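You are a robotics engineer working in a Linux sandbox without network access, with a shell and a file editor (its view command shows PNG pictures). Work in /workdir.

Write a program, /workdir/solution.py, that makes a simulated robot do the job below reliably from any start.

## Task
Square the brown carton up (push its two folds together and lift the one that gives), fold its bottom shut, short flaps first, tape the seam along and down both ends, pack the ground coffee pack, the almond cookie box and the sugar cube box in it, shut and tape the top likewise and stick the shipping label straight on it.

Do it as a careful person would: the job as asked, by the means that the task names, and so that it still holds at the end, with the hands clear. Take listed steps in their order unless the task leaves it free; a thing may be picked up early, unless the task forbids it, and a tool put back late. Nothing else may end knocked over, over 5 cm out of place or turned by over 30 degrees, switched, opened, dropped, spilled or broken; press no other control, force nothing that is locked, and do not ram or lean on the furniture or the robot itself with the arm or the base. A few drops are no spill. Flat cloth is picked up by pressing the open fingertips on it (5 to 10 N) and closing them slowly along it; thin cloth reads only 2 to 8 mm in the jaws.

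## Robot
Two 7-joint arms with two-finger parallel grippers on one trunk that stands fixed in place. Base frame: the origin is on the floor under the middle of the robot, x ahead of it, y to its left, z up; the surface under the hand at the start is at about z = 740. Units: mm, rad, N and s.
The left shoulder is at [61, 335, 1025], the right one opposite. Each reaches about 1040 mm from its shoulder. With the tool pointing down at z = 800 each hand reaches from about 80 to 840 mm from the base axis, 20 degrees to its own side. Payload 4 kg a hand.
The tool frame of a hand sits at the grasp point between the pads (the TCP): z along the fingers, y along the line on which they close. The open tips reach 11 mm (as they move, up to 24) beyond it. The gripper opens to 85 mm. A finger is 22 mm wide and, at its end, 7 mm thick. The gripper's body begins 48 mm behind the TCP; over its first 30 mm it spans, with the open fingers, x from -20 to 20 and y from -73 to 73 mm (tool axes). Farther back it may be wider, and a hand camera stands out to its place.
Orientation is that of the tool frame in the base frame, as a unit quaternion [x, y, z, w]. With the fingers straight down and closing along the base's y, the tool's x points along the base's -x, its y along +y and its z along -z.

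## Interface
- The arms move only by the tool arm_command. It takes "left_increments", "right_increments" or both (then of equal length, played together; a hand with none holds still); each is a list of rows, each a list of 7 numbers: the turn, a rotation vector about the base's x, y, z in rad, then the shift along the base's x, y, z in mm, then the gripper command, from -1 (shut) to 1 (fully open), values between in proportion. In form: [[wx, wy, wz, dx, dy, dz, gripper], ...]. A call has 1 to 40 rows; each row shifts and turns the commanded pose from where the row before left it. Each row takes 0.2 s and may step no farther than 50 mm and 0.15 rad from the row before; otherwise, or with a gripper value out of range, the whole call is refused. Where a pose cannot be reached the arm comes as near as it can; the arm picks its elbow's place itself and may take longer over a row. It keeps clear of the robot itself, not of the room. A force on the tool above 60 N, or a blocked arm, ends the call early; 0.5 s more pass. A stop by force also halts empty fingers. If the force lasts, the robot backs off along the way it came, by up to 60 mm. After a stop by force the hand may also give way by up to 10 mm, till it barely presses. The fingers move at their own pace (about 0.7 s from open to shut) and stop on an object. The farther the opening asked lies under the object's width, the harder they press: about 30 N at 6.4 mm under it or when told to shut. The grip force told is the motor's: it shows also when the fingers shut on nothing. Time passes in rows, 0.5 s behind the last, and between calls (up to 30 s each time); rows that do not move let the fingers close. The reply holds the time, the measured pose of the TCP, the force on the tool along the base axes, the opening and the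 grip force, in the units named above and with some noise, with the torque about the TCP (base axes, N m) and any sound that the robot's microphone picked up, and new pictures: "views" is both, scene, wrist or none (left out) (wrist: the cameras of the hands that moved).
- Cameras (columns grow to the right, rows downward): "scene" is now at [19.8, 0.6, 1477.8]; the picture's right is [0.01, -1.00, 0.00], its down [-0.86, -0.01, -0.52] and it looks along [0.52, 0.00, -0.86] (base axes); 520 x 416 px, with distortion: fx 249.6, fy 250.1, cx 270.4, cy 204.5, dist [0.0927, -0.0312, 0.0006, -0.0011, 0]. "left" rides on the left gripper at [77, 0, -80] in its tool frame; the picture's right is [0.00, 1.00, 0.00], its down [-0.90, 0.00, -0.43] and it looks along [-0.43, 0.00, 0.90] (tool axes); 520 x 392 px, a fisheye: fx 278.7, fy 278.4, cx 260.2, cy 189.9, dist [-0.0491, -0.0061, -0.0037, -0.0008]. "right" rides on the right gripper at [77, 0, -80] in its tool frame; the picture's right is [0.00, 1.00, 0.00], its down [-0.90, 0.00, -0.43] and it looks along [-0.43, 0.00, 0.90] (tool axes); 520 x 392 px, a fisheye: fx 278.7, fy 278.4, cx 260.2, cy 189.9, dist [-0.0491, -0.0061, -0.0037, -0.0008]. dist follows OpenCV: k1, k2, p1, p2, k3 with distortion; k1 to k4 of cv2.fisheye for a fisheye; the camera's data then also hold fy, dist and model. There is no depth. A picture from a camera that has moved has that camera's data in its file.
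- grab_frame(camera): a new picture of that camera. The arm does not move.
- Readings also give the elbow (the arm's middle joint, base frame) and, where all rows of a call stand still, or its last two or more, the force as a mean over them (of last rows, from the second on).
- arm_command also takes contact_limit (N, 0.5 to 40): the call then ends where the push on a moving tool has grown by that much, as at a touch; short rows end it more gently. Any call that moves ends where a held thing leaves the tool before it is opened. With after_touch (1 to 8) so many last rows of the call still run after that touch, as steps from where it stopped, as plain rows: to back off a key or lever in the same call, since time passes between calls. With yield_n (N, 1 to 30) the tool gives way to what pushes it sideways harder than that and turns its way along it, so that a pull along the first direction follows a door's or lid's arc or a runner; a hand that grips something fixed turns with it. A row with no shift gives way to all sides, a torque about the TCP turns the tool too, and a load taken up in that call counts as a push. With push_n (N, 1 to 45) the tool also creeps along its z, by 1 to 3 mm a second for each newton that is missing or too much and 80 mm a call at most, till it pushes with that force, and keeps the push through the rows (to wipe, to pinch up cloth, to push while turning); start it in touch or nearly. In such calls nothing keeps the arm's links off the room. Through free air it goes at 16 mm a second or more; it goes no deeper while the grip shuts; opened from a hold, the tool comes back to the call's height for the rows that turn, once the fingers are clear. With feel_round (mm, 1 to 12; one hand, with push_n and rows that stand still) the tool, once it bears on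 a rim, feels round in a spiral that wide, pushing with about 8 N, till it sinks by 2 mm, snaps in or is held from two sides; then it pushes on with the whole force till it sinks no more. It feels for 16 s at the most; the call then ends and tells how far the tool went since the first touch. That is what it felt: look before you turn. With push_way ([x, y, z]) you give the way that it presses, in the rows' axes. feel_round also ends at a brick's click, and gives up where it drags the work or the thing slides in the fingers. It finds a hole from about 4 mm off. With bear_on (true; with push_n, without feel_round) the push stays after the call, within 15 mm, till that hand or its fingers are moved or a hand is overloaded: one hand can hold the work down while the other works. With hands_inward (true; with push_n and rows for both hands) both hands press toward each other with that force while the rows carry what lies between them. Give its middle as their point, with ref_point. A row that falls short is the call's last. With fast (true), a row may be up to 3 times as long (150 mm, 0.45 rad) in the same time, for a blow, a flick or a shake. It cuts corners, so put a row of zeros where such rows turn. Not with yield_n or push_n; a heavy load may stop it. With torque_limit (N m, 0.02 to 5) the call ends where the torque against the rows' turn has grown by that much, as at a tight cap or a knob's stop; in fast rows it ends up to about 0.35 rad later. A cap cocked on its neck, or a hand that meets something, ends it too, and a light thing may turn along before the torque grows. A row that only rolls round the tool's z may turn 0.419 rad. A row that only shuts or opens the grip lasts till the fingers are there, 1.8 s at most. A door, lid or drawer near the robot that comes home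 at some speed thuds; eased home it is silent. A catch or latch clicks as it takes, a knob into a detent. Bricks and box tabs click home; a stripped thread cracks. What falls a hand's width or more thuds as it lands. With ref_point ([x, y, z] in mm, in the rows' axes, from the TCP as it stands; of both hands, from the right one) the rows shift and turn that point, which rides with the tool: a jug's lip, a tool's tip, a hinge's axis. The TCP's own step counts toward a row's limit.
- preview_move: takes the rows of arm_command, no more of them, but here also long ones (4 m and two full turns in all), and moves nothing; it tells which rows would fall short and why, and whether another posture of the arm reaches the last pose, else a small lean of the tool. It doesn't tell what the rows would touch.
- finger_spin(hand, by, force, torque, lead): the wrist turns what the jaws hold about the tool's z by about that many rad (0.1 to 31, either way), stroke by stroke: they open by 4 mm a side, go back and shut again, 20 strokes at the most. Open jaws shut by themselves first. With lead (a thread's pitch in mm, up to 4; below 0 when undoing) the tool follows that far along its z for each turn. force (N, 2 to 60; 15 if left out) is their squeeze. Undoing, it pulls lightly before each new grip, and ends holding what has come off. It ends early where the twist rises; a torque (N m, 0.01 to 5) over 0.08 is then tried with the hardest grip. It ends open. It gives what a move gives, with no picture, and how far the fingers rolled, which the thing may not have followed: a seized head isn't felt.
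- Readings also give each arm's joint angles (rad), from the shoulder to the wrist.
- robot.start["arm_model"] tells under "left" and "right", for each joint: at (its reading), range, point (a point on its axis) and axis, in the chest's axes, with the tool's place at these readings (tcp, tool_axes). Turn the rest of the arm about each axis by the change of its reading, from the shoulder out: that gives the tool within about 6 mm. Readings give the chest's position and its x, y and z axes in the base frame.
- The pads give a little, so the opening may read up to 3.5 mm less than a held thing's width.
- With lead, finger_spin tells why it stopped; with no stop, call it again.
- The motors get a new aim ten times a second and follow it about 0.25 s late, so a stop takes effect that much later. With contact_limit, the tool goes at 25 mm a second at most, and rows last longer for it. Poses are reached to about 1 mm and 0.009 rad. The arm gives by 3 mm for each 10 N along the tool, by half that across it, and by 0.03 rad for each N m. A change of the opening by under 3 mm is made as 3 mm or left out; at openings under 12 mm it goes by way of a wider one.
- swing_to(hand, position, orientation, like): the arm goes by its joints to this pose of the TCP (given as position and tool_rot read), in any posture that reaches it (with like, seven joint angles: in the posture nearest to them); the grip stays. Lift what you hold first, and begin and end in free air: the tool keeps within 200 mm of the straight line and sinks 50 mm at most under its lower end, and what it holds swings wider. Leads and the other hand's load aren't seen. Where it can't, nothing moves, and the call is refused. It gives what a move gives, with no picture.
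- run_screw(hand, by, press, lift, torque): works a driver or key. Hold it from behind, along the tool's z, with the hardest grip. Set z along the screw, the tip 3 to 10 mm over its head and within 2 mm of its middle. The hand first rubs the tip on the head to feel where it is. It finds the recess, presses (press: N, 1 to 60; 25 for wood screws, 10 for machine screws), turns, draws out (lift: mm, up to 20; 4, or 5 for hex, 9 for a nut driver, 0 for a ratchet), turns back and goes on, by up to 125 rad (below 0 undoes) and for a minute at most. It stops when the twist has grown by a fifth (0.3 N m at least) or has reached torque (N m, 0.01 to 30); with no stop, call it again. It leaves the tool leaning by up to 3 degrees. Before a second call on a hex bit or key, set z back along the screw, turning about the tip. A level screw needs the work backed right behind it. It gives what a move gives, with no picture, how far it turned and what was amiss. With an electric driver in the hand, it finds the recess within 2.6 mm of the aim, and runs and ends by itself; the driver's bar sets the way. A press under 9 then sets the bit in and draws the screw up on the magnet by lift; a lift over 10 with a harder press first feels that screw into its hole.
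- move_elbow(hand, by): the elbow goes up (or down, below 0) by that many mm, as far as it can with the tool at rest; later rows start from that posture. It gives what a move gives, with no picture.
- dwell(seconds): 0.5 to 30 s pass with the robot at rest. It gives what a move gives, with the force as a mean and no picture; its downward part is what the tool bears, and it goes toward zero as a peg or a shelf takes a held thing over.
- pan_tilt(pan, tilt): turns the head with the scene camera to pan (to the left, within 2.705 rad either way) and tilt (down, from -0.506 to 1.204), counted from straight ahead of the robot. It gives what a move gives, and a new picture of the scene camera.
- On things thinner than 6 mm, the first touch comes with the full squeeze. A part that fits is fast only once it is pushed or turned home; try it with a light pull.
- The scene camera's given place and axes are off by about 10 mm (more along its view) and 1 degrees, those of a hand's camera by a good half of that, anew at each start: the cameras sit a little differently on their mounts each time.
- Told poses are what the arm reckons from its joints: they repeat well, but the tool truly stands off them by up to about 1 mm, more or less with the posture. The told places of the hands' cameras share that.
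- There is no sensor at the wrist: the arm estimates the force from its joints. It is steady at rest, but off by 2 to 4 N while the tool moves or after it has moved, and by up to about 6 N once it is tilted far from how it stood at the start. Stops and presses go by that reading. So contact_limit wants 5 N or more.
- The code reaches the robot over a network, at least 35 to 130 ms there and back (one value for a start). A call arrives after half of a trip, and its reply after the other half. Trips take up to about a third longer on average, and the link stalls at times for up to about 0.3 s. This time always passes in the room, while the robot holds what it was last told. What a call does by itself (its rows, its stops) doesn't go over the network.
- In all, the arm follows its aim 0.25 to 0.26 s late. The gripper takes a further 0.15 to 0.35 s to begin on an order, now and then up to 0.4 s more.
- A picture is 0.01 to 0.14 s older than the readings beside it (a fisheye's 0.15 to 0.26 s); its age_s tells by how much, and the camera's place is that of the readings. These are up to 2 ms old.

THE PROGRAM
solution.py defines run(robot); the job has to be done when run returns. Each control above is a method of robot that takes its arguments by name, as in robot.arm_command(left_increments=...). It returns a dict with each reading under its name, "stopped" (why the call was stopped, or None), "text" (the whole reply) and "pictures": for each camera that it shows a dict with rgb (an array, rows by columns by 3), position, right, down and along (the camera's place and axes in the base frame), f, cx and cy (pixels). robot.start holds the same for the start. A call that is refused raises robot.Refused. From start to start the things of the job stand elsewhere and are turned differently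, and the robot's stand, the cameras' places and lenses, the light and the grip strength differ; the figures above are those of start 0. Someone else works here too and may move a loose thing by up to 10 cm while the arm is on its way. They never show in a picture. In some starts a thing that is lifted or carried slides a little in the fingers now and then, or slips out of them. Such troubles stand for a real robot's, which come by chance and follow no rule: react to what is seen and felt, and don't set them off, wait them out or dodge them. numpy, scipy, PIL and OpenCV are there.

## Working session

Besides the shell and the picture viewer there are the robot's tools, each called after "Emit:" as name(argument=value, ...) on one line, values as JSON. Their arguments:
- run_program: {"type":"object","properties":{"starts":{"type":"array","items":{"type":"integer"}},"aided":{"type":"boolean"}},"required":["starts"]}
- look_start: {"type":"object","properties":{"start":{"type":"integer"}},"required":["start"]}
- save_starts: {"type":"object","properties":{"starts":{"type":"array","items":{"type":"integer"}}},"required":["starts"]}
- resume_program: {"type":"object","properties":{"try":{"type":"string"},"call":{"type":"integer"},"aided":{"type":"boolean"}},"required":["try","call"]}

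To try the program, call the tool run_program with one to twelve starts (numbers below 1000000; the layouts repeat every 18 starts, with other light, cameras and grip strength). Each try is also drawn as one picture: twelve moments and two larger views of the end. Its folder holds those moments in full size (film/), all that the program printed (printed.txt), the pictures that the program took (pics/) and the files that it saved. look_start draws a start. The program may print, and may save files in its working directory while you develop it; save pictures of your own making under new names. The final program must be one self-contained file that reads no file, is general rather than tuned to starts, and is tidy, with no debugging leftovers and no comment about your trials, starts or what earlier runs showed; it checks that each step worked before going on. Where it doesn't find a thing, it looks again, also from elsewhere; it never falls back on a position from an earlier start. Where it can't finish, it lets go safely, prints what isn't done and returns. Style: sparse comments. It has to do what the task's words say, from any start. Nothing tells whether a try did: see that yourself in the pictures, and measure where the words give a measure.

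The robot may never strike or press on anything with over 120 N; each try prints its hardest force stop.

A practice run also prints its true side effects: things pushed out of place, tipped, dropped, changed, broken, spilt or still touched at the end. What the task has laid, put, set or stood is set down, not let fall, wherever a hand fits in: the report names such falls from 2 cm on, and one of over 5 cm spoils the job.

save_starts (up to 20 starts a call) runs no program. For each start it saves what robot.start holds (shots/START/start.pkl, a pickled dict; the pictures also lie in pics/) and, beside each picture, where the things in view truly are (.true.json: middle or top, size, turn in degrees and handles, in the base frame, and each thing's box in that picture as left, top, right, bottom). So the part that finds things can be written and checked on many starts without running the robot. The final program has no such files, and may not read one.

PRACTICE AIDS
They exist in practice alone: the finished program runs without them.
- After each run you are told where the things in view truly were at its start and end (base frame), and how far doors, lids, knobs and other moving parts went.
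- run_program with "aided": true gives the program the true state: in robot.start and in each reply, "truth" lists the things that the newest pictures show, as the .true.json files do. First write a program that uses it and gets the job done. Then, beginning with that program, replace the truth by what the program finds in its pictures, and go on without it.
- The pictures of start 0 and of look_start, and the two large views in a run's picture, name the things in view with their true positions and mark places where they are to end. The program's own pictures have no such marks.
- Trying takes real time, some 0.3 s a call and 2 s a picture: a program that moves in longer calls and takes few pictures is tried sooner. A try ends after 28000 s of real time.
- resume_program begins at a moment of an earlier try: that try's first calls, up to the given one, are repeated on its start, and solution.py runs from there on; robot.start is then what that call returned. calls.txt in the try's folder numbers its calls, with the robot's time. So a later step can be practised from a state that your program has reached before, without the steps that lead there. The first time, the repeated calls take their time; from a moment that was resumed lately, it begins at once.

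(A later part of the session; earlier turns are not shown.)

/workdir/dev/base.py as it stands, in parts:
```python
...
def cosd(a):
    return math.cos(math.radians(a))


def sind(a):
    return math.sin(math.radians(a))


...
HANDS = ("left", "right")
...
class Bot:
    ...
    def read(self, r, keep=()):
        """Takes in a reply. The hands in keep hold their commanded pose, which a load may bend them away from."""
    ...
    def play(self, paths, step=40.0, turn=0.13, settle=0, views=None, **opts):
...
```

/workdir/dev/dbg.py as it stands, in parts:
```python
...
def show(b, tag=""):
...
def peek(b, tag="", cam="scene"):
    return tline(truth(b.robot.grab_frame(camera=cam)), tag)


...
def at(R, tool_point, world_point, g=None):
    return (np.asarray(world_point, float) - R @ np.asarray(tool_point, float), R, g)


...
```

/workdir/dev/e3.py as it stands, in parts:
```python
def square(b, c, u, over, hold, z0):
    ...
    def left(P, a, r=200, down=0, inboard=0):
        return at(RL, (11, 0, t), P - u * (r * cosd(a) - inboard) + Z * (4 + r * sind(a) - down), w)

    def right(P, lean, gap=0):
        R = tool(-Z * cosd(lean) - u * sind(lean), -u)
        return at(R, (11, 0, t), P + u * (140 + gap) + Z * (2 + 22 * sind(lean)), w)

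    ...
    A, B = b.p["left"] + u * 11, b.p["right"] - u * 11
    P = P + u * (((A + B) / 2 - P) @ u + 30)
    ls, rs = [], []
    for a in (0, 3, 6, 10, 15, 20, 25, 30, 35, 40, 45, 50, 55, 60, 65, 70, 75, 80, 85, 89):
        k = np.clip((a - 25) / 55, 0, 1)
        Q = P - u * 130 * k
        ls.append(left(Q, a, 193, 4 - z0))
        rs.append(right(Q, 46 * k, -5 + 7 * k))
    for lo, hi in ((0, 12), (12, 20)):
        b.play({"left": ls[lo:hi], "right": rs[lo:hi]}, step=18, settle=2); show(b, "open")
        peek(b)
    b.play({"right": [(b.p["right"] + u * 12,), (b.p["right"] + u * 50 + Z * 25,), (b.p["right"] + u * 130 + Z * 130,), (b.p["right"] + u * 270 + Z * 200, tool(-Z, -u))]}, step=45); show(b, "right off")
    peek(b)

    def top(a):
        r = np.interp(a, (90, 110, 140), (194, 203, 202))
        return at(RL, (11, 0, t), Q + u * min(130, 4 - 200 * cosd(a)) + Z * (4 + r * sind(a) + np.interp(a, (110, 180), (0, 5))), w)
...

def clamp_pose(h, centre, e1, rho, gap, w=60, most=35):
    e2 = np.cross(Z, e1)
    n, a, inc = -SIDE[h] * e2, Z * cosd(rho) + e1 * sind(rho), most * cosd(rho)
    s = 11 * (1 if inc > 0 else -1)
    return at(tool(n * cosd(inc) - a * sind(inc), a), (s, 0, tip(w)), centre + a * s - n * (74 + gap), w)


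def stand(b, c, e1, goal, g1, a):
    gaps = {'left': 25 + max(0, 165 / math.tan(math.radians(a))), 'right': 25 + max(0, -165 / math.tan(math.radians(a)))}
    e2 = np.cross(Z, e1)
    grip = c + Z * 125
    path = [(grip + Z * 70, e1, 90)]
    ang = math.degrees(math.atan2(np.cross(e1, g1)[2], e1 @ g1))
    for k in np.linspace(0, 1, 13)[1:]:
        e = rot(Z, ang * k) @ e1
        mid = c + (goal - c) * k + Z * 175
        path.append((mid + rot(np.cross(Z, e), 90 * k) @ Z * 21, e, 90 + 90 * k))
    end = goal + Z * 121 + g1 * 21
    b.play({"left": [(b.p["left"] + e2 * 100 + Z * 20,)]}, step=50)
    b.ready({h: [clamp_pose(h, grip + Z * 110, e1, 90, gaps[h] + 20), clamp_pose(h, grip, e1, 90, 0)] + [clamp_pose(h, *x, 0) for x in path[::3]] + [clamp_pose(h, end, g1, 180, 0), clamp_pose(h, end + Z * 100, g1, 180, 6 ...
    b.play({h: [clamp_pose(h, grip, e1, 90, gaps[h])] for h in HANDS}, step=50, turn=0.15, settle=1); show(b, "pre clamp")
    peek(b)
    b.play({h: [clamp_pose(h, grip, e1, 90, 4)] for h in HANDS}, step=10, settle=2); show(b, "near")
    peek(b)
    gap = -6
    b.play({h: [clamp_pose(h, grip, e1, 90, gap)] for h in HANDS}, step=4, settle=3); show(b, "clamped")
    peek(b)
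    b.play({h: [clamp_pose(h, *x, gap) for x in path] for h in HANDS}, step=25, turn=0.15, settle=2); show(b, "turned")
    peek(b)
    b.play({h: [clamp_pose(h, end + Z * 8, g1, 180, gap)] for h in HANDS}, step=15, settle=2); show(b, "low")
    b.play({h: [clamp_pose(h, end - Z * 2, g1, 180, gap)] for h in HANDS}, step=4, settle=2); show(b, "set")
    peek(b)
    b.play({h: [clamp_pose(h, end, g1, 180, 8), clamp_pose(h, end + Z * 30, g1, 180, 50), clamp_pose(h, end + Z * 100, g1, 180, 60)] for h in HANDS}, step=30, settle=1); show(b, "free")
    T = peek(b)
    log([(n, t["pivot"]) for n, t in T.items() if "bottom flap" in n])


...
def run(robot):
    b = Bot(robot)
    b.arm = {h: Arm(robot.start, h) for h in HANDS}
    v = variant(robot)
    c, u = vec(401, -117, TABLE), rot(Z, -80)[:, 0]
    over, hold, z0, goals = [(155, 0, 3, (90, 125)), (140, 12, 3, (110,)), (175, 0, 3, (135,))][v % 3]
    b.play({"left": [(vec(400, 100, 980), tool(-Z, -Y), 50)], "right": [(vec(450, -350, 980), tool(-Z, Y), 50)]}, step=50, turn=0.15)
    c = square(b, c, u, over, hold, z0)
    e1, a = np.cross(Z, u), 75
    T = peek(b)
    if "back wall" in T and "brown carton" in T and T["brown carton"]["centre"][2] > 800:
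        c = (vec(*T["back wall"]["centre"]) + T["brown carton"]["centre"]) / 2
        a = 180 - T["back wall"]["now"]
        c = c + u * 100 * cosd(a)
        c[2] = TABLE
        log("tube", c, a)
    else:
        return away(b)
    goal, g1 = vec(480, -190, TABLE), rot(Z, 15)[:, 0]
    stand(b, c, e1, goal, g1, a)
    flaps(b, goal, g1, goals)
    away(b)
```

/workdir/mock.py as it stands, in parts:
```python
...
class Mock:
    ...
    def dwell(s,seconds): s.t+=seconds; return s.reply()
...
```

Emit:
run_program(starts=[4,22,40], aided=true)

```text
start 4: the program ran to its end; ended at 126 s after 75 calls; force stops 0; side effects: none; picture: runs/015_start4/film.png
truly, at the start (base frame, mm): brown carton middle [401.0, -117.0, 742.0], turned -80.0 degrees; ground coffee pack middle [268.0, 71.0, 760.0], turned 168.0 degrees; brown carton inside top [357.0, -125.0, 813.0], turned -80.0 degrees; almond cookie box middle [273.0, 234.0, 759.0], turned 123.0 degrees; sugar cube box middle [446.0, 121.0, 755.0], turned -172.0 degrees; shipping label middle [545.0, 132.0, 815.0], turned -78.0 degrees; label feeder middle [575.0, 138.0, 777.0], turned -78.0 degrees; red napkin middle [553.0, 371.0, 748.0], its own corners [[522.0, 498.0, 741.0], [591.0, 316.0, 754.0], [569.0, 418.0, 755.0], [680.0, 365.0, 749.0]], 36% lying open; brown carton back wall middle [426.0, -255.0, 751.0], turned to 178.0 degrees (shut 90.0, open 0.0); brown carton left wall middle [396.0, -87.0, 748.0], turned to 2.0 degrees (shut 90.0, open 0.0); brown carton left top flap middle [477.0, -73.0, 748.0], turned to 0.0 degrees (shut 90.0, open 0.0); brown carton back top flap middle [511.0, -239.0, 751.0], turned to 0.0 degrees (shut 90.0, open 0.0); brown carton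 front top flap middle [486.0, -102.0, 742.0], turned to 0.0 degrees (shut 90.0, open 0.0); brown carton left bottom flap middle [315.0, -102.0, 748.0], turned to 0.0 degrees (shut 90.0, open 0.0); brown carton back bottom flap middle [341.0, -270.0, 751.0], turned to 0.0 degrees (shut 90.0, open 0.0); brown carton front bottom flap middle [316.0, -132.0, 742.0], turned to 0.0 degrees (shut 90.0, open 0.0)
truly, at the end (base frame, mm): brown carton middle [464.0, -113.0, 742.0], turned -87.0 degrees; ground coffee pack middle [268.0, 71.0, 760.0], turned 168.0 degrees; brown carton inside top [419.0, -115.0, 814.0], turned -87.0 degrees; almond cookie box middle [273.0, 234.0, 759.0], turned 123.0 degrees; sugar cube box middle [446.0, 121.0, 755.0], turned -172.0 degrees; shipping label middle [545.0, 132.0, 815.0], turned -78.0 degrees; brown carton back wall middle [467.0, -185.0, 866.0], turned to 121.0 degrees (shut 90.0, open 0.0); brown carton back top flap middle [553.0, -181.0, 865.0], turned to 0.5 degrees (shut 90.0, open 0.0); brown carton back bottom flap middle [381.0, -189.0, 865.0], turned to 0.1 degrees (shut 90.0, open 0.0); brown carton right wall middle [470.0, -251.0, 803.0], turned to 59.0 degrees (shut 90.0, open 0.0); brown carton right top flap middle [553.0, -246.0, 803.0], turned to 0.5 degrees (shut 90.0, open 0.0); brown carton left wall middle [461.0, -48.0, 805.0], turned to 59.0 degrees (shut 90.0, open 0.0); brown carton left bottom flap middle [378.0, -52.0, 805.0], turned to 0.0 degrees (shut 90.0, open 0.0); brown carton left top flap middle [543.0, -44.0, 804.0], turned to 0.6 degrees (shut 90.0, open 0.0); brown carton right bottom flap middle [388.0, -255.0, 803.0], turned to 0.1 degrees (shut 90.0, open 0.0); brown carton front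 bottom flap middle [378.0, -117.0, 742.0], turned to -0.0 degrees (shut 90.0, open 0.0)
truly, parts that move: brown carton back wall turns from 90 (shut) to 0 (open) degrees: 178 at the start, 45 to 178 on the way, 121 at the end; brown carton left wall turns from 90 (shut) to 0 (open) degrees: 2 at the start, 2 to 135 on the way, 59 at the end; brown carton left top flap turns from 90 (shut) to 0 (open) degrees: 0 at the start, 0 to 0.6 on the way, 0.6 at the end; brown carton back top flap turns from 90 (shut) to 0 (open) degrees: 0 at the start, 0 to 0.5 on the way, 0.5 at the end; brown carton front top flap turns from 90 (shut) to 0 (open) degrees: 0 at the start, 0 to 0.1 on the way, 0.1 at the end; brown carton left bottom flap turns from 90 (shut) to 0 (open) degrees: 0 at the start, 0 to 0 on the way, 0 at the end; brown carton back bottom flap turns from 90 (shut) to 0 (open) degrees: 0 at the start, 0 to 0.1 on the way, 0.1 at the end; brown carton front bottom flap turns from 90 (shut) to 0 (open) degrees: 0 at the start, 0 to 0 on the way, -0 at the end

start 22: the program ran to its end; ended at 48 s after 28 calls; force stops 0; side effects: none; picture: runs/015_start22/film.png
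truly, at the start (base frame, mm): brown carton middle [401.0, -117.0, 742.0], turned -80.0 degrees; ground coffee pack middle [268.0, 71.0, 760.0], turned 168.0 degrees; brown carton inside top [357.0, -125.0, 813.0], turned -80.0 degrees; almond cookie box middle [273.0, 234.0, 759.0], turned 123.0 degrees; sugar cube box middle [446.0, 121.0, 755.0], turned -172.0 degrees; shipping label middle [545.0, 132.0, 815.0], turned -78.0 degrees; label feeder middle [574.0, 138.0, 777.0], turned -78.0 degrees; red napkin middle [552.0, 371.0, 748.0], its own corners [[522.0, 498.0, 741.0], [591.0, 316.0, 754.0], [569.0, 418.0, 755.0], [680.0, 365.0, 749.0]], 36% lying open; brown carton left wall middle [396.0, -87.0, 748.0], turned to 2.0 degrees (shut 90.0, open 0.0); brown carton left top flap middle [477.0, -73.0, 748.0], turned to 0.0 degrees (shut 90.0, open 0.0); brown carton front top flap middle [486.0, -101.0, 742.0], turned to 0.0 degrees (shut 90.0, open 0.0); brown carton back wall middle [426.0, -254.0, 751.0], turned to 178.0 degrees (shut 90.0, open 0.0); brown carton back top flap middle [511.0, -239.0, 751.0], turned to 0.0 degrees (shut 90.0, open 0.0); brown carton left bottom flap middle [315.0, -102.0, 748.0], turned to 0.0 degrees (shut 90.0, open 0.0); brown carton front bottom flap middle [316.0, -132.0, 742.0], turned to 0.0 degrees (shut 90.0, open 0.0); brown carton back bottom flap middle [341.0, -270.0, 751.0], turned to 0.0 degrees (shut 90.0, open 0.0)
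truly, at the end (base frame, mm): brown carton middle [409.0, -170.0, 742.0], turned -82.0 degrees; ground coffee pack middle [268.0, 71.0, 760.0], turned 168.0 degrees; brown carton inside top [365.0, -176.0, 813.0], turned -82.0 degrees; almond cookie box middle [273.0, 234.0, 759.0], turned 123.0 degrees; sugar cube box middle [446.0, 121.0, 755.0], turned -172.0 degrees; shipping label middle [545.0, 132.0, 815.0], turned -78.0 degrees; red tape gun middle [461.0, -443.0, 769.0], turned 3.0 degrees; brown carton left wall middle [403.0, -124.0, 790.0], turned to 39.6 degrees (shut 90.0, open 0.0); brown carton left top flap middle [484.0, -112.0, 790.0], turned to 0.1 degrees (shut 90.0, open 0.0); brown carton left bottom flap middle [321.0, -135.0, 790.0], turned to 0.3 degrees (shut 90.0, open 0.0); brown carton back wall middle [424.0, -277.0, 835.0], turned to 140.4 degrees (shut 90.0, open 0.0); brown carton back bottom flap middle [338.0, -289.0, 835.0], turned to 0.1 degrees (shut 90.0, open 0.0); brown carton back top flap middle [509.0, -265.0, 835.0], turned to 0.0 degrees (shut 90.0, open 0.0); brown carton right wall middle [430.0, -324.0, 787.0], turned to 39.6 degrees (shut 90.0, open 0.0); brown carton right top flap middle [512.0, -313.0, 787.0], turned to 0.1 degrees (shut 90.0, open 0.0); brown carton right bottom flap middle [349.0, -335.0, 787.0], turned to -0.0 degrees (shut 90.0, open 0.0)
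truly, parts that move: brown carton left wall turns from 90 (shut) to 0 (open) degrees: 2 at the start, 2 to 96 on the way, 39.6 at the end; brown carton left top flap turns from 90 (shut) to 0 (open) degrees: 0 at the start, 0 to 0.1 on the way, 0.1 at the end; brown carton front top flap turns from 90 (shut) to 0 (open) degrees: 0 at the start, 0 to 1.2 on the way, 1.2 at the end; brown carton back wall turns from 90 (shut) to 0 (open) degrees: 178 at the start, 84 to 178 on the way, 140.4 at the end; brown carton back top flap turns from 90 (shut) to 0 (open) degrees: 0 at the start, 0 to 0 on the way, 0 at the end; brown carton left bottom flap turns from 90 (shut) to 0 (open) degrees: 0 at the start, 0 to 0.3 on the way, 0.3 at the end; brown carton front bottom flap turns from 90 (shut) to 0 (open) degrees: 0 at the start, 0 to 0.2 on the way, 0.2 at the end; brown carton back bottom flap turns from 90 (shut) to 0 (open) degrees: 0 at the start, 0 to 0.1 on the way, 0.1 at the end

start 40: the program ran to its end; ended at 38 s after 27 calls; force stops 0; side effects: none; picture: runs/015_start40/film.png
truly, at the start (base frame, mm): brown carton middle [401.0, -117.0, 742.0], turned -80.0 degrees; ground coffee pack middle [268.0, 71.0, 760.0], turned 168.0 degrees; brown carton inside top [357.0, -125.0, 813.0], turned -80.0 degrees; almond cookie box middle [273.0, 234.0, 759.0], turned 123.0 degrees; sugar cube box middle [446.0, 121.0, 755.0], turned -172.0 degrees; shipping label middle [545.0, 132.0, 815.0], turned -78.0 degrees; brown carton back top flap middle [511.0, -239.0, 751.0], turned to 0.0 degrees (shut 90.0, open 0.0); brown carton back wall middle [426.0, -255.0, 751.0], turned to 178.0 degrees (shut 90.0, open 0.0); label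 feeder middle [575.0, 138.0, 777.0], turned -78.0 degrees; brown carton back bottom flap middle [341.0, -270.0, 751.0], turned to 0.0 degrees (shut 90.0, open 0.0); brown carton front top flap middle [486.0, -102.0, 742.0], turned to 0.0 degrees (shut 90.0, open 0.0); red tape gun middle [461.0, -443.0, 769.0], turned 3.0 degrees; brown carton left top flap middle [477.0, -73.0, 748.0], turned to 0.0 degrees (shut 90.0, open 0.0); brown carton left wall middle [396.0, -87.0, 748.0], turned to 2.0 degrees (shut 90.0, open 0.0); brown carton front bottom flap middle [316.0, -132.0, 742.0], turned to 0.0 degrees (shut 90.0, open 0.0); brown carton left bottom flap middle [315.0, -102.0, 748.0], turned to 0.0 degrees (shut 90.0, open 0.0)
truly, at the end (base frame, mm): brown carton middle [411.0, -163.0, 742.0], turned -82.0 degrees; ground coffee pack middle [268.0, 71.0, 760.0], turned 168.0 degrees; brown carton inside top [367.0, -169.0, 813.0], turned -82.0 degrees; almond cookie box middle [273.0, 234.0, 759.0], turned 123.0 degrees; sugar cube box middle [446.0, 121.0, 755.0], turned -172.0 degrees; shipping label middle [545.0, 132.0, 815.0], turned -78.0 degrees; red tape gun middle [461.0, -445.0, 769.0], turned 3.0 degrees; brown carton left wall middle [406.0, -127.0, 773.0], turned to 23.2 degrees (shut 90.0, open 0.0); brown carton left bottom flap middle [324.0, -139.0, 773.0], turned to 0.2 degrees (shut 90.0, open 0.0); brown carton left top flap middle [488.0, -115.0, 773.0], turned to -0.0 degrees (shut 90.0, open 0.0); brown carton right wall middle [435.0, -326.0, 770.0], turned to 23.2 degrees (shut 90.0, open 0.0); brown carton back wall middle [430.0, -290.0, 801.0], turned to 156.8 degrees (shut 90.0, open 0.0); brown carton right top flap middle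 [517.0, -314.0, 769.0], turned to -0.0 degrees (shut 90.0, open 0.0); brown carton front bottom flap middle [326.0, -175.0, 742.0], turned to 0.0 degrees (shut 90.0, open 0.0); brown carton right bottom flap middle [354.0, -338.0, 769.0], turned to -0.0 degrees (shut 90.0, open 0.0); brown carton back bottom flap middle [344.0, -303.0, 801.0], turned to 0.1 degrees (shut 90.0, open 0.0)
truly, parts that move: brown carton back top flap turns from 90 (shut) to 0 (open) degrees: 0 at the start, 0 to 0.1 on the way, 0.1 at the end; brown carton back wall turns from 90 (shut) to 0 (open) degrees: 178 at the start, 83.8 to 178 on the way, 156.8 at the end; brown carton back bottom flap turns from 90 (shut) to 0 (open) degrees: 0 at the start, 0 to 0.1 on the way, 0.1 at the end; brown carton front top flap turns from 90 (shut) to 0 (open) degrees: 0 at the start, 0 to 1 on the way, 0.4 at the end; brown carton left top flap turns from 90 (shut) to 0 (open) degrees: 0 at the start, 0 to 0.1 on the way, -0 at the end; brown carton left wall turns from 90 (shut) to 0 (open) degrees: 2 at the start, 2 to 96.2 on the way, 23.2 at the end; brown carton front bottom flap turns from 90 (shut) to 0 (open) degrees: 0 at the start, 0 to 0 on the way, 0 at the end; brown carton left bottom flap turns from 90 (shut) to 0 (open) degrees: 0 at the start, 0 to 0.2 on the way, 0.2 at the end
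```

```bash
cd /workdir && ./lg 015_start4 3 48; echo; ./lg 015_start22 3 14; echo; ./lg 015_start40 3 14
```

```text
open t=9.9 |l 385,-21,914 F-0.8,6.7,5.1 w50 |r 437,-316,766 F1.9,-10.3,-1.1 w50
   T  c=398,-95,817 yaw=-80.0 tilt=49 bw=126 lw=54
open t=12.6 |l 394,-74,962 F-0.2,1.0,9.3 w51 |r 426,-252,765 F2.7,-3.5,-1.2 w50
   T  c=398,-93,842 yaw=-80.0 tilt=84 bw=84 lw=96 rw=96
right off t=15.8 |l 394,-74,962 F-0.2,1.2,9.3 w51 |r 474,-519,965 F0.3,0.2,0.0 w50
   T  c=398,-94,843 yaw=-80.0 tilt=83 bw=96 lw=84 rw=84
over 110 t=17.9 |l 407,-149,958 F2.4,1.0,3.8 w51 |r 474,-518,965 F0.5,0.1,0.3 w50
   T  c=404,-132,840 yaw=100.0 tilt=105 bw=75 lw=105 rw=105
over 130 t=19.8 |l 416,-205,921 F1.1,0.1,1.7 w50 |r 474,-518,965 F0.8,0.4,0.4 w50
   T  c=408,-152,822 yaw=100.0 tilt=129 bw=51 lw=129
over 155 t=22.8 STOP:row 7 (left hand): the arm was blocked; the commanded pose  |l 419,-222,906 F-2.9,-8.8,56.5 w50 |r 474,-518,965 F0.6,0.1,0.2 w50
over 155 t=25.1 STOP:row 6 (left hand): the arm was blocked; the commanded pose  |l 418,-224,904 F-3.7,-10.7,57.2 w51 |r 474,-518,965 F1.4,-0.4,0.3 w5
   T  c=410,-154,827 yaw=100.0 tilt=146 bw=45 lw=135
back 130 t=27.6 |l 416,-203,918 F0.3,0.6,0.1 w50 |r 474,-518,965 F0.7,-0.2,1.1 w50
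   T  c=426,-240,899 yaw=99.0 tilt=163 bw=80 lw=100
back 105 t=29.6 |l 403,-131,956 F1.0,-0.3,-0.1 w50 |r 474,-518,965 F0.7,-0.2,1.1 w50
   T  c=426,-241,899 yaw=99.0 tilt=163 bw=80 lw=100
back 100 t=31.1 |l 399,-114,969 F1.0,0.3,-1.2 w50 |r 474,-518,965 F0.7,-0.2,1.1 w50
   T  c=426,-241,899 yaw=99.0 tilt=163 bw=80 lw=100
let go t=32.3 |l 399,-114,1005 F0.1,-0.7,-0.9 w50 |r 474,-518,965 F0.6,-0.2,1.1 w50
   T  c=426,-241,899 yaw=99.0 tilt=163 bw=80 lw=100
   T  c=426,-241,899 yaw=99.0 tilt=163 bw=80 lw=100
   T  c=426,-241,899 yaw=99.0 tilt=163 bw=80 lw=100
tube [ 428.5144825  -256.06828891  740.        ] 99.9
   ready left -1.00 0.12 [ 0.46  0.89  0.    2.26 -2.21  1.57  1.58]
   ready right -1.00 0.46 [-1.11  1.34 -0.9   1.22 -0.36  1.81  0.53]
ready t=50.8 |l 405,-120,975 F1.9,0.4,0.1 w60 |r 457,-421,976 F1.8,-0.3,0.1 w60
pre clamp t=52.2 |l 408,-140,865 F0.3,0.3,0.7 w60 |r 454,-400,864 F1.2,-0.6,0.3 w60
   T  c=423,-240,902 yaw=102.0 tilt=163 bw=83 lw=97
near t=54.8 |l 412,-154,861 F-1.1,17.0,-0.5 w64 |r 447,-357,866 F3.6,-17.4,3.1 w63
   T  c=429,-256,905 yaw=101.0 tilt=167 bw=114 lw=66 rw=66
clamped t=56.5 STOP:row 4 (left hand): the held thing left the tool; the comman |l 413,-169,866 F0.7,2.2,3.0 w61 |r 444,-343,866 F2.3,-3.4,0.2 w62
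   T  c=430,-277,920 yaw=100.0 tilt=151 bw=144 lw=36 rw=36
turned t=61.5 |l 478,-97,927 F-0.2,2.1,-0.2 w59 |r 524,-271,928 F2.2,-1.5,1.0 w60
   T  c=452,-128,902 yaw=122.0 tilt=91 bw=114 lw=66 rw=66
low t=63.4 |l 477,-98,881 F0.6,1.5,-1.5 w59 |r 523,-271,882 F2.0,-1.6,1.1 w60
set t=65.0 |l 477,-97,873 F0.1,1.0,-1.3 w59 |r 524,-272,873 F1.4,-0.9,3.8 w60
   T  c=454,-141,848 yaw=-75.0 tilt=60 bw=127 lw=53 rw=53
free t=67.0 |l 460,-34,974 F-0.3,-0.9,0.5 w59 |r 540,-335,974 F2.6,0.7,0.1 w60
   T  c=455,-143,831 yaw=-75.0 tilt=62 bw=118 lw=62 rw=62
[('left bottom flap', [416.0, -179.0, 922.0]), ('back bottom flap', [443.0, -295.0, 833.0]), ('front bottom flap', [406.0, -156.0, 831.0])]
swung t=75.8 |l 415,52,1031 F-0.2,-0.2,-0.2 w59 |r 540,-335,974 F1.3,-0.5,0.7 w60
swung t=79.1 |l 415,51,1031 F-0.8,0.1,0.5 w59 |r 506,-286,1061 F0.3,0.2,0.2 w60
pre short t=80.9 |l 415,51,1031 F0.0,0.4,-0.9 w59 |r 602,-158,990 F1.2,0.9,0.5 w0
short 90 t=84.5 |l 415,51,1031 F0.4,0.1,-0.9 w59 |r 534,-176,937 F0.6,0.4,0.6 w0
   T  c=457,-148,825 yaw=-78.0 tilt=56 bw=124 lw=56 rw=56

open t=10.1 |l 385,-21,915 F-1.9,6.5,6.8 w49 |r 436,-315,766 F1.0,-10.1,1.6 w51
   T  c=398,-95,817 yaw=-80.0 tilt=49 bw=126 lw=54 rw=54
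open t=12.9 |l 393,-73,961 F0.8,2.4,7.8 w51 |r 425,-251,764 F1.8,-3.2,0.8 w50
   T  c=398,-93,842 yaw=-80.0 tilt=84 bw=84 lw=96 rw=96
right off t=16.3 heard=thud |l 393,-73,956 F0.6,0.2,-0.2 w50 |r 472,-517,964 F0.3,0.9,0.8 w50
      >> heard: thud
   T  c=409,-170,742 yaw=-82.0 tilt=0 bw=140 lw=40
over 110 t=18.5 |l 406,-147,956 F-0.4,-0.4,1.0 w50 |r 472,-517,964 F-0.1,0.9,1.6 w50
   T  c=409,-170,742 yaw=-82.0 tilt=0 bw=140 lw=40
over 130 t=20.5 |l 417,-204,922 F-0.3,-1.4,-0.8 w50 |r 472,-517,964 F0.0,0.9,1.7 w50
   T  c=409,-170,742 yaw=-82.0 tilt=0 bw=140 lw=40
over 140 t=22.1 |l 416,-205,897 F0.6,-0.9,-0.5 w50 |r 472,-517,964 F0.0,0.8,1.7 w50

open t=10.3 |l 385,-21,914 F-0.5,6.4,5.4 w50 |r 437,-315,766 F0.5,-10.4,-0.7 w50
   T  c=398,-95,818 yaw=-80.0 tilt=49 bw=126 lw=54
open t=13.0 |l 393,-73,962 F-0.3,2.9,8.0 w51 |r 425,-250,764 F1.0,-4.3,1.0 w50
   T  c=397,-94,842 yaw=-80.0 tilt=83 bw=84 lw=96 rw=96
right off t=16.3 heard=thud |l 393,-73,957 F-0.2,0.4,0.9 w50 |r 471,-515,965 F1.0,-0.5,-0.5 w50
      >> heard: thud
   T  c=413,-174,742 yaw=-82.0 tilt=0 bw=141 lw=39
over 110 t=18.4 |l 406,-148,956 F0.4,1.0,0.5 w50 |r 471,-515,965 F1.0,-0.6,-0.5 w50
   T  c=413,-174,742 yaw=-82.0 tilt=0 bw=141 lw=39
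over 130 t=20.3 |l 417,-204,921 F-0.3,-0.2,0.9 w50 |r 471,-515,965 F1.1,-0.8,-0.5 w50
   T  c=413,-174,742 yaw=-82.0 tilt=0 bw=141 lw=39
over 175 t=23.3 |l 417,-205,794 F-1.0,2.0,10.2 w51 |r 471,-515,965 F1.1,-0.8,-0.5 w50
```

```bash
cd /workdir
python3 - <<'E'
s=open('dev/e3.py').read()
a=s.index("    for lo, hi in ((0, 12), (12, 20)):")
b=s.index("def clamp_pose")
new='''    for a, gap in ((94, 6), (99, 14), (103, 26), (105, 45)):
        ls.append(left(Q, a, np.interp(a, (89, 105), (193, 198)), 4 - z0))
        rs.append(right(Q, 46, gap))
    R = rs[-1][1]
    rs += [(rs[-1][0] + u * 40 + Z * 30,), (rs[-1][0] + u * 120 + Z * 130,)]
    for lo, hi in ((0, 20), (20, 26)):
        b.play({"left": ls[lo:hi], "right": rs[lo:hi]}, step=25, settle=1); show(b, "open")
        peek(b)

    def top(a):
        r = np.interp(a, (90, 105, 130), (201, 200, 203))
        return at(RL, (11, 0, t), Q + u * (4 - 200 * cosd(a)) + Z * (4 + r * sind(a)), w)
    b.play({"left": [top(a) for a in (110, 115, 120, 125, 129, over)], "right": [(b.p["right"] + u * 60 + Z * 60,)]}, step=18, settle=2); show(b, "over")
    peek(b)
    if hold:
        b.robot.dwell(seconds=hold)
    b.play({"left": [top(a) for a in range(125, 84, -5)]}, step=18, settle=2); show(b, "back")
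    peek(b)
    b.play({"left": [(b.p["left"] + Z * 10,), (b.p["left"] + Z * 50,)]}, step=20, settle=1); show(b, "let go")
    peek(b)
    b.robot.dwell(seconds=3)
    peek(b)
    return Q + u * 70


'''
s=s[:a]+new+s[b:]
s=s.replace("[(155, 0, 3, (90, 125)), (140, 12, 3, (110,)), (175, 0, 3, (135,))]","[(132, 0, 3, (90, 125)), (132, 15, 3, (110,)), (134, 0, 3, (135,))]")
s=s.replace('''    b.play({h: [clamp_pose(h, grip, e1, 90, 4)] for h in HANDS}, step=10, settle=2); show(b, "near")
    peek(b)
''','''    for gap in (18, 10, 4):
        b.play({h: [clamp_pose(h, grip, e1, 90, gap)] for h in HANDS}, step=10, settle=2); show(b, "near")
        peek(b)
''')
s=s.replace('''    b.play({"left": [(b.p["left"] + e2 * 100 + Z * 20,)]}, step=50)''','''    b.play({"left": [(b.p["left"] + e2 * 160 + Z * 20,)]}, step=50)''')
open('dev/e3.py','w').write(s)
E
./build.sh dev/base.py dev/cam.py dev/kin.py dev/dbg.py dev/e3.py; python3 mock.py 4
```

```text
486 solution.py
start 4
  t=26 calls=17 pics=7
```

Emit:
run_program(starts=[4,22,40], aided=true)

```text
start 4: the program ran to its end; ended at 114 s after 67 calls; force stops 0; side effects: none; picture: runs/016_start4/film.png
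truly, at the start (base frame, mm): brown carton middle [401.0, -117.0, 742.0], turned -80.0 degrees; ground coffee pack middle [268.0, 71.0, 760.0], turned 168.0 degrees; brown carton inside top [357.0, -125.0, 813.0], turned -80.0 degrees; almond cookie box middle [273.0, 234.0, 759.0], turned 123.0 degrees; sugar cube box middle [446.0, 121.0, 755.0], turned -172.0 degrees; shipping label middle [545.0, 132.0, 815.0], turned -78.0 degrees; label feeder middle [575.0, 138.0, 777.0], turned -78.0 degrees; red napkin middle [553.0, 371.0, 748.0], its own corners [[522.0, 498.0, 741.0], [591.0, 316.0, 754.0], [569.0, 418.0, 755.0], [680.0, 365.0, 749.0]], 36% lying open; brown carton back wall middle [426.0, -255.0, 751.0], turned to 178.0 degrees (shut 90.0, open 0.0); brown carton left wall middle [396.0, -87.0, 748.0], turned to 2.0 degrees (shut 90.0, open 0.0); brown carton left top flap middle [477.0, -73.0, 748.0], turned to 0.0 degrees (shut 90.0, open 0.0); brown carton back top flap middle [511.0, -239.0, 751.0], turned to 0.0 degrees (shut 90.0, open 0.0); brown carton front top flap middle [486.0, -102.0, 742.0], turned to 0.0 degrees (shut 90.0, open 0.0); brown carton left bottom flap middle [315.0, -102.0, 748.0], turned to 0.0 degrees (shut 90.0, open 0.0); brown carton back bottom flap middle [341.0, -270.0, 751.0], turned to 0.0 degrees (shut 90.0, open 0.0); brown carton front bottom flap middle [316.0, -132.0, 742.0], turned to 0.0 degrees (shut 90.0, open 0.0)
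truly, at the end (base frame, mm): brown carton middle [435.0, -140.0, 861.0], turned -180.0 degrees; ground coffee pack middle [268.0, 71.0, 760.0], turned 168.0 degrees; brown carton inside top [435.0, -212.0, 906.0], turned -180.0 degrees; almond cookie box middle [273.0, 234.0, 759.0], turned 123.0 degrees; sugar cube box middle [446.0, 121.0, 755.0], turned -172.0 degrees; shipping label middle [545.0, 132.0, 815.0], turned -78.0 degrees; brown carton front bottom flap middle [435.0, -139.0, 948.0], turned to -1.7 degrees (shut 90.0, open 0.0); brown carton back bottom flap middle [426.0, -280.0, 948.0], turned to 6.2 degrees (shut 90.0, open 0.0); brown carton left bottom flap middle [501.0, -210.0, 926.0], turned to 59.7 degrees (shut 90.0, open 0.0); brown carton back wall middle [426.0, -284.0, 861.0], turned to 94.0 degrees (shut 90.0, open 0.0); brown carton left wall middle [532.0, -212.0, 861.0], turned to 86.0 degrees (shut 90.0, open 0.0); brown carton right bottom flap middle [328.0, -212.0, 944.0], turned to -0.7 degrees (shut 90.0, open 0.0); brown carton right wall middle [328.0, -212.0, 861.0], turned to 86.0 degrees (shut 90.0, open 0.0); brown carton front top flap middle [435.0, -141.0, 775.0], turned to 1.3 degrees (shut 90.0, open 0.0); brown carton left top flap middle [532.0, -212.0, 779.0], turned to 0.5 degrees (shut 90.0, open 0.0); brown carton back top flap middle [426.0, -283.0, 775.0], turned to 0.9 degrees (shut 90.0, open 0.0)
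truly, parts that move: brown carton back wall turns from 90 (shut) to 0 (open) degrees: 178 at the start, 48 to 178 on the way, 94 at the end; brown carton left wall turns from 90 (shut) to 0 (open) degrees: 2 at the start, 2 to 132 on the way, 86 at the end; brown carton left top flap turns from 90 (shut) to 0 (open) degrees: 0 at the start, 0 to 0.5 on the way, 0.5 at the end; brown carton back top flap turns from 90 (shut) to 0 (open) degrees: 0 at the start, 0 to 0.9 on the way, 0.9 at the end; brown carton front top flap turns from 90 (shut) to 0 (open) degrees: 0 at the start, -2.8 to 3.6 on the way, 1.3 at the end; brown carton left bottom flap turns from 90 (shut) to 0 (open) degrees: 0 at the start, 0 to 110.7 on the way, 59.7 at the end; brown carton back bottom flap turns from 90 (shut) to 0 (open) degrees: 0 at the start, -3.2 to 16.6 on the way, 6.2 at the end; brown carton front bottom flap turns from 90 (shut) to 0 (open) degrees: 0 at the start, -6.9 to 0.6 on the way, -1.7 at the end

start 22: the program ran to its end; ended at 120 s after 60 calls; force stops 0; side effects: none; picture: runs/016_start22/film.png
truly, at the start (base frame, mm): brown carton middle [401.0, -117.0, 742.0], turned -80.0 degrees; ground coffee pack middle [268.0, 71.0, 760.0], turned 168.0 degrees; brown carton inside top [357.0, -125.0, 813.0], turned -80.0 degrees; almond cookie box middle [273.0, 234.0, 759.0], turned 123.0 degrees; sugar cube box middle [446.0, 121.0, 755.0], turned -172.0 degrees; shipping label middle [545.0, 132.0, 815.0], turned -78.0 degrees; label feeder middle [574.0, 138.0, 777.0], turned -78.0 degrees; red napkin middle [552.0, 371.0, 748.0], its own corners [[522.0, 498.0, 741.0], [591.0, 316.0, 754.0], [569.0, 418.0, 755.0], [680.0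, 365.0, 749.0]], 36% lying open; brown carton left wall middle [396.0, -87.0, 748.0], turned to 2.0 degrees (shut 90.0, open 0.0); brown carton left top flap middle [477.0, -73.0, 748.0], turned to 0.0 degrees (shut 90.0, open 0.0); brown carton front top flap middle [486.0, -101.0, 742.0], turned to 0.0 degrees (shut 90.0, open 0.0); brown carton back wall middle [426.0, -254.0, 751.0], turned to 178.0 degrees (shut 90.0, open 0.0); brown carton back top flap middle [511.0, -239.0, 751.0], turned to 0.0 degrees (shut 90.0, open 0.0); brown carton left bottom flap middle [315.0, -102.0, 748.0], turned to 0.0 degrees (shut 90.0, open 0.0); brown carton front bottom flap middle [316.0, -132.0, 742.0], turned to 0.0 degrees (shut 90.0, open 0.0); brown carton back bottom flap middle [341.0, -270.0, 751.0], turned to 0.0 degrees (shut 90.0, open 0.0)
truly, at the end (base frame, mm): brown carton middle [414.0, -122.0, 861.0], turned -164.0 degrees; ground coffee pack middle [268.0, 71.0, 760.0], turned 168.0 degrees; brown carton inside top [434.0, -191.0, 906.0], turned -164.0 degrees; almond cookie box middle [273.0, 234.0, 759.0], turned 123.0 degrees; sugar cube box middle [446.0, 121.0, 755.0], turned -172.0 degrees; shipping label middle [545.0, 132.0, 815.0], turned -78.0 degrees; brown carton front bottom flap middle [420.0, -143.0, 941.0], turned to 36.7 degrees (shut 90.0, open 0.0); brown carton back bottom flap middle [430.0, -250.0, 945.0], turned to 24.0 degrees (shut 90.0, open 0.0); brown carton left bottom flap middle [525.0, -165.0, 944.0], turned to -4.5 degrees (shut 90.0, open 0.0); brown carton back wall middle [434.0, -264.0, 861.0], turned to 98.7 degrees (shut 90.0, open 0.0); brown carton left wall middle [522.0, -165.0, 861.0], turned to 81.3 degrees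 (shut 90.0, open 0.0); brown carton right bottom flap middle [325.0, -221.0, 944.0], turned to -1.4 degrees (shut 90.0, open 0.0); brown carton right wall middle [326.0, -221.0, 861.0], turned to 81.3 degrees (shut 90.0, open 0.0); brown carton front top flap middle [414.0, -122.0, 775.0], turned to 0.3 degrees (shut 90.0, open 0.0); brown carton back top flap middle [434.0, -264.0, 775.0], turned to -0.2 degrees (shut 90.0, open 0.0); brown carton left top flap middle [522.0, -165.0, 779.0], turned to 0.0 degrees (shut 90.0, open 0.0)
truly, parts that move: brown carton left wall turns from 90 (shut) to 0 (open) degrees: 2 at the start, 2 to 131.5 on the way, 81.3 at the end; brown carton left top flap turns from 90 (shut) to 0 (open) degrees: 0 at the start, 0 to 0 on the way, 0 at the end; brown carton front top flap turns from 90 (shut) to 0 (open) degrees: 0 at the start, 0 to 3.4 on the way, 0.3 at the end; brown carton back wall turns from 90 (shut) to 0 (open) degrees: 178 at the start, 48.5 to 178 on the way, 98.7 at the end; brown carton back top flap turns from 90 (shut) to 0 (open) degrees: 0 at the start, -2.5 to 0.2 on the way, -0.2 at the end; brown carton left bottom flap turns from 90 (shut) to 0 (open) degrees: 0 at the start, -17.2 to 4.1 on the way, -4.5 at the end; brown carton front bottom flap turns from 90 (shut) to 0 (open) degrees: 0 at the start, 0 to 73.3 on the way, 36.7 at the end; brown carton back bottom flap turns from 90 (shut) to 0 (open) degrees: 0 at the start, 0 to 51.1 on the way, 24 at the end

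start 40: the program ran to its end; ended at 103 s after 59 calls; force stops 1, the hardest at 60 N; side effects: none; picture: runs/016_start40/film.png
truly, at the start (base frame, mm): brown carton middle [401.0, -117.0, 742.0], turned -80.0 degrees; ground coffee pack middle [268.0, 71.0, 760.0], turned 168.0 degrees; brown carton inside top [357.0, -125.0, 813.0], turned -80.0 degrees; almond cookie box middle [273.0, 234.0, 759.0], turned 123.0 degrees; sugar cube box middle [446.0, 121.0, 755.0], turned -172.0 degrees; shipping label middle [545.0, 132.0, 815.0], turned -78.0 degrees; brown carton back top flap middle [511.0, -239.0, 751.0], turned to 0.0 degrees (shut 90.0, open 0.0); brown carton back wall middle [426.0, -255.0, 751.0], turned to 178.0 degrees (shut 90.0, open 0.0); label feeder middle [575.0, 138.0, 777.0], turned -78.0 degrees; brown carton back bottom flap middle [341.0, -270.0, 751.0], turned to 0.0 degrees (shut 90.0, open 0.0); brown carton front top flap middle [486.0, -102.0, 742.0], turned to 0.0 degrees (shut 90.0, open 0.0); red tape gun middle [461.0, -443.0, 769.0], turned 3.0 degrees; brown carton left top flap middle [477.0, -73.0, 748.0], turned to 0.0 degrees (shut 90.0, open 0.0); brown carton left wall middle [396.0, -87.0, 748.0], turned to 2.0 degrees (shut 90.0, open 0.0); brown carton front bottom flap middle [316.0, -132.0, 742.0], turned to 0.0 degrees (shut 90.0, open 0.0); brown carton left bottom flap middle [315.0, -102.0, 748.0], turned to 0.0 degrees (shut 90.0, open 0.0)
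truly, at the end (base frame, mm): brown carton middle [409.0, -136.0, 861.0], turned -168.0 degrees; ground coffee pack middle [268.0, 71.0, 760.0], turned 168.0 degrees; brown carton inside top [423.0, -206.0, 906.0], turned -168.0 degrees; almond cookie box middle [273.0, 234.0, 759.0], turned 123.0 degrees; sugar cube box middle [446.0, 121.0, 755.0], turned -172.0 degrees; shipping label middle [545.0, 132.0, 815.0], turned -78.0 degrees; brown carton front bottom flap middle [412.0, -150.0, 945.0], turned to 24.1 degrees (shut 90.0, open 0.0); brown carton left bottom flap middle [510.0, -188.0, 944.0], turned to -2.4 degrees (shut 90.0, open 0.0); brown carton back bottom flap middle [405.0, -264.0, 944.0], turned to 27.1 degrees (shut 90.0, open 0.0); brown carton left wall middle [508.0, -188.0, 861.0], turned to 77.7 degrees (shut 90.0, open 0.0); brown carton back wall middle [408.0, -280.0, 861.0], turned to 102.3 degrees (shut 90.0, open 0.0); brown carton right bottom flap middle [305.0, -228.0, 944.0], turned to -5.2 degrees (shut 90.0, open 0.0); brown carton left top flap middle [508.0, -188.0, 779.0], turned to 0.0 degrees (shut 90.0, open 0.0); brown carton front top flap middle [409.0, -136.0, 775.0], turned to 0.2 degrees (shut 90.0, open 0.0); brown carton right wall middle [309.0, -228.0, 861.0], turned to 77.7 degrees (shut 90.0, open 0.0); brown carton back top flap middle [408.0, -279.0, 775.0], turned to 0.4 degrees (shut 90.0, open 0.0)
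truly, parts that move: brown carton back top flap turns from 90 (shut) to 0 (open) degrees: 0 at the start, -0.1 to 3.1 on the way, 0.4 at the end; brown carton back wall turns from 90 (shut) to 0 (open) degrees: 178 at the start, 46.2 to 178 on the way, 102.3 at the end; brown carton back bottom flap turns from 90 (shut) to 0 (open) degrees: 0 at the start, 0 to 55.9 on the way, 27.1 at the end; brown carton front top flap turns from 90 (shut) to 0 (open) degrees: 0 at the start, -3.4 to 3.4 on the way, 0.2 at the end; brown carton left top flap turns from 90 (shut) to 0 (open) degrees: 0 at the start, 0 to 0 on the way, 0 at the end; brown carton left wall turns from 90 (shut) to 0 (open) degrees: 2 at the start, 2 to 133.8 on the way, 77.7 at the end; brown carton front bottom flap turns from 90 (shut) to 0 (open) degrees: 0 at the start, 0 to 50.6 on the way, 24.1 at the end; brown carton left bottom flap turns from 90 (shut) to 0 (open) degrees: 0 at the start, -14.5 to 0.9 on the way, -2.4 at the end
```

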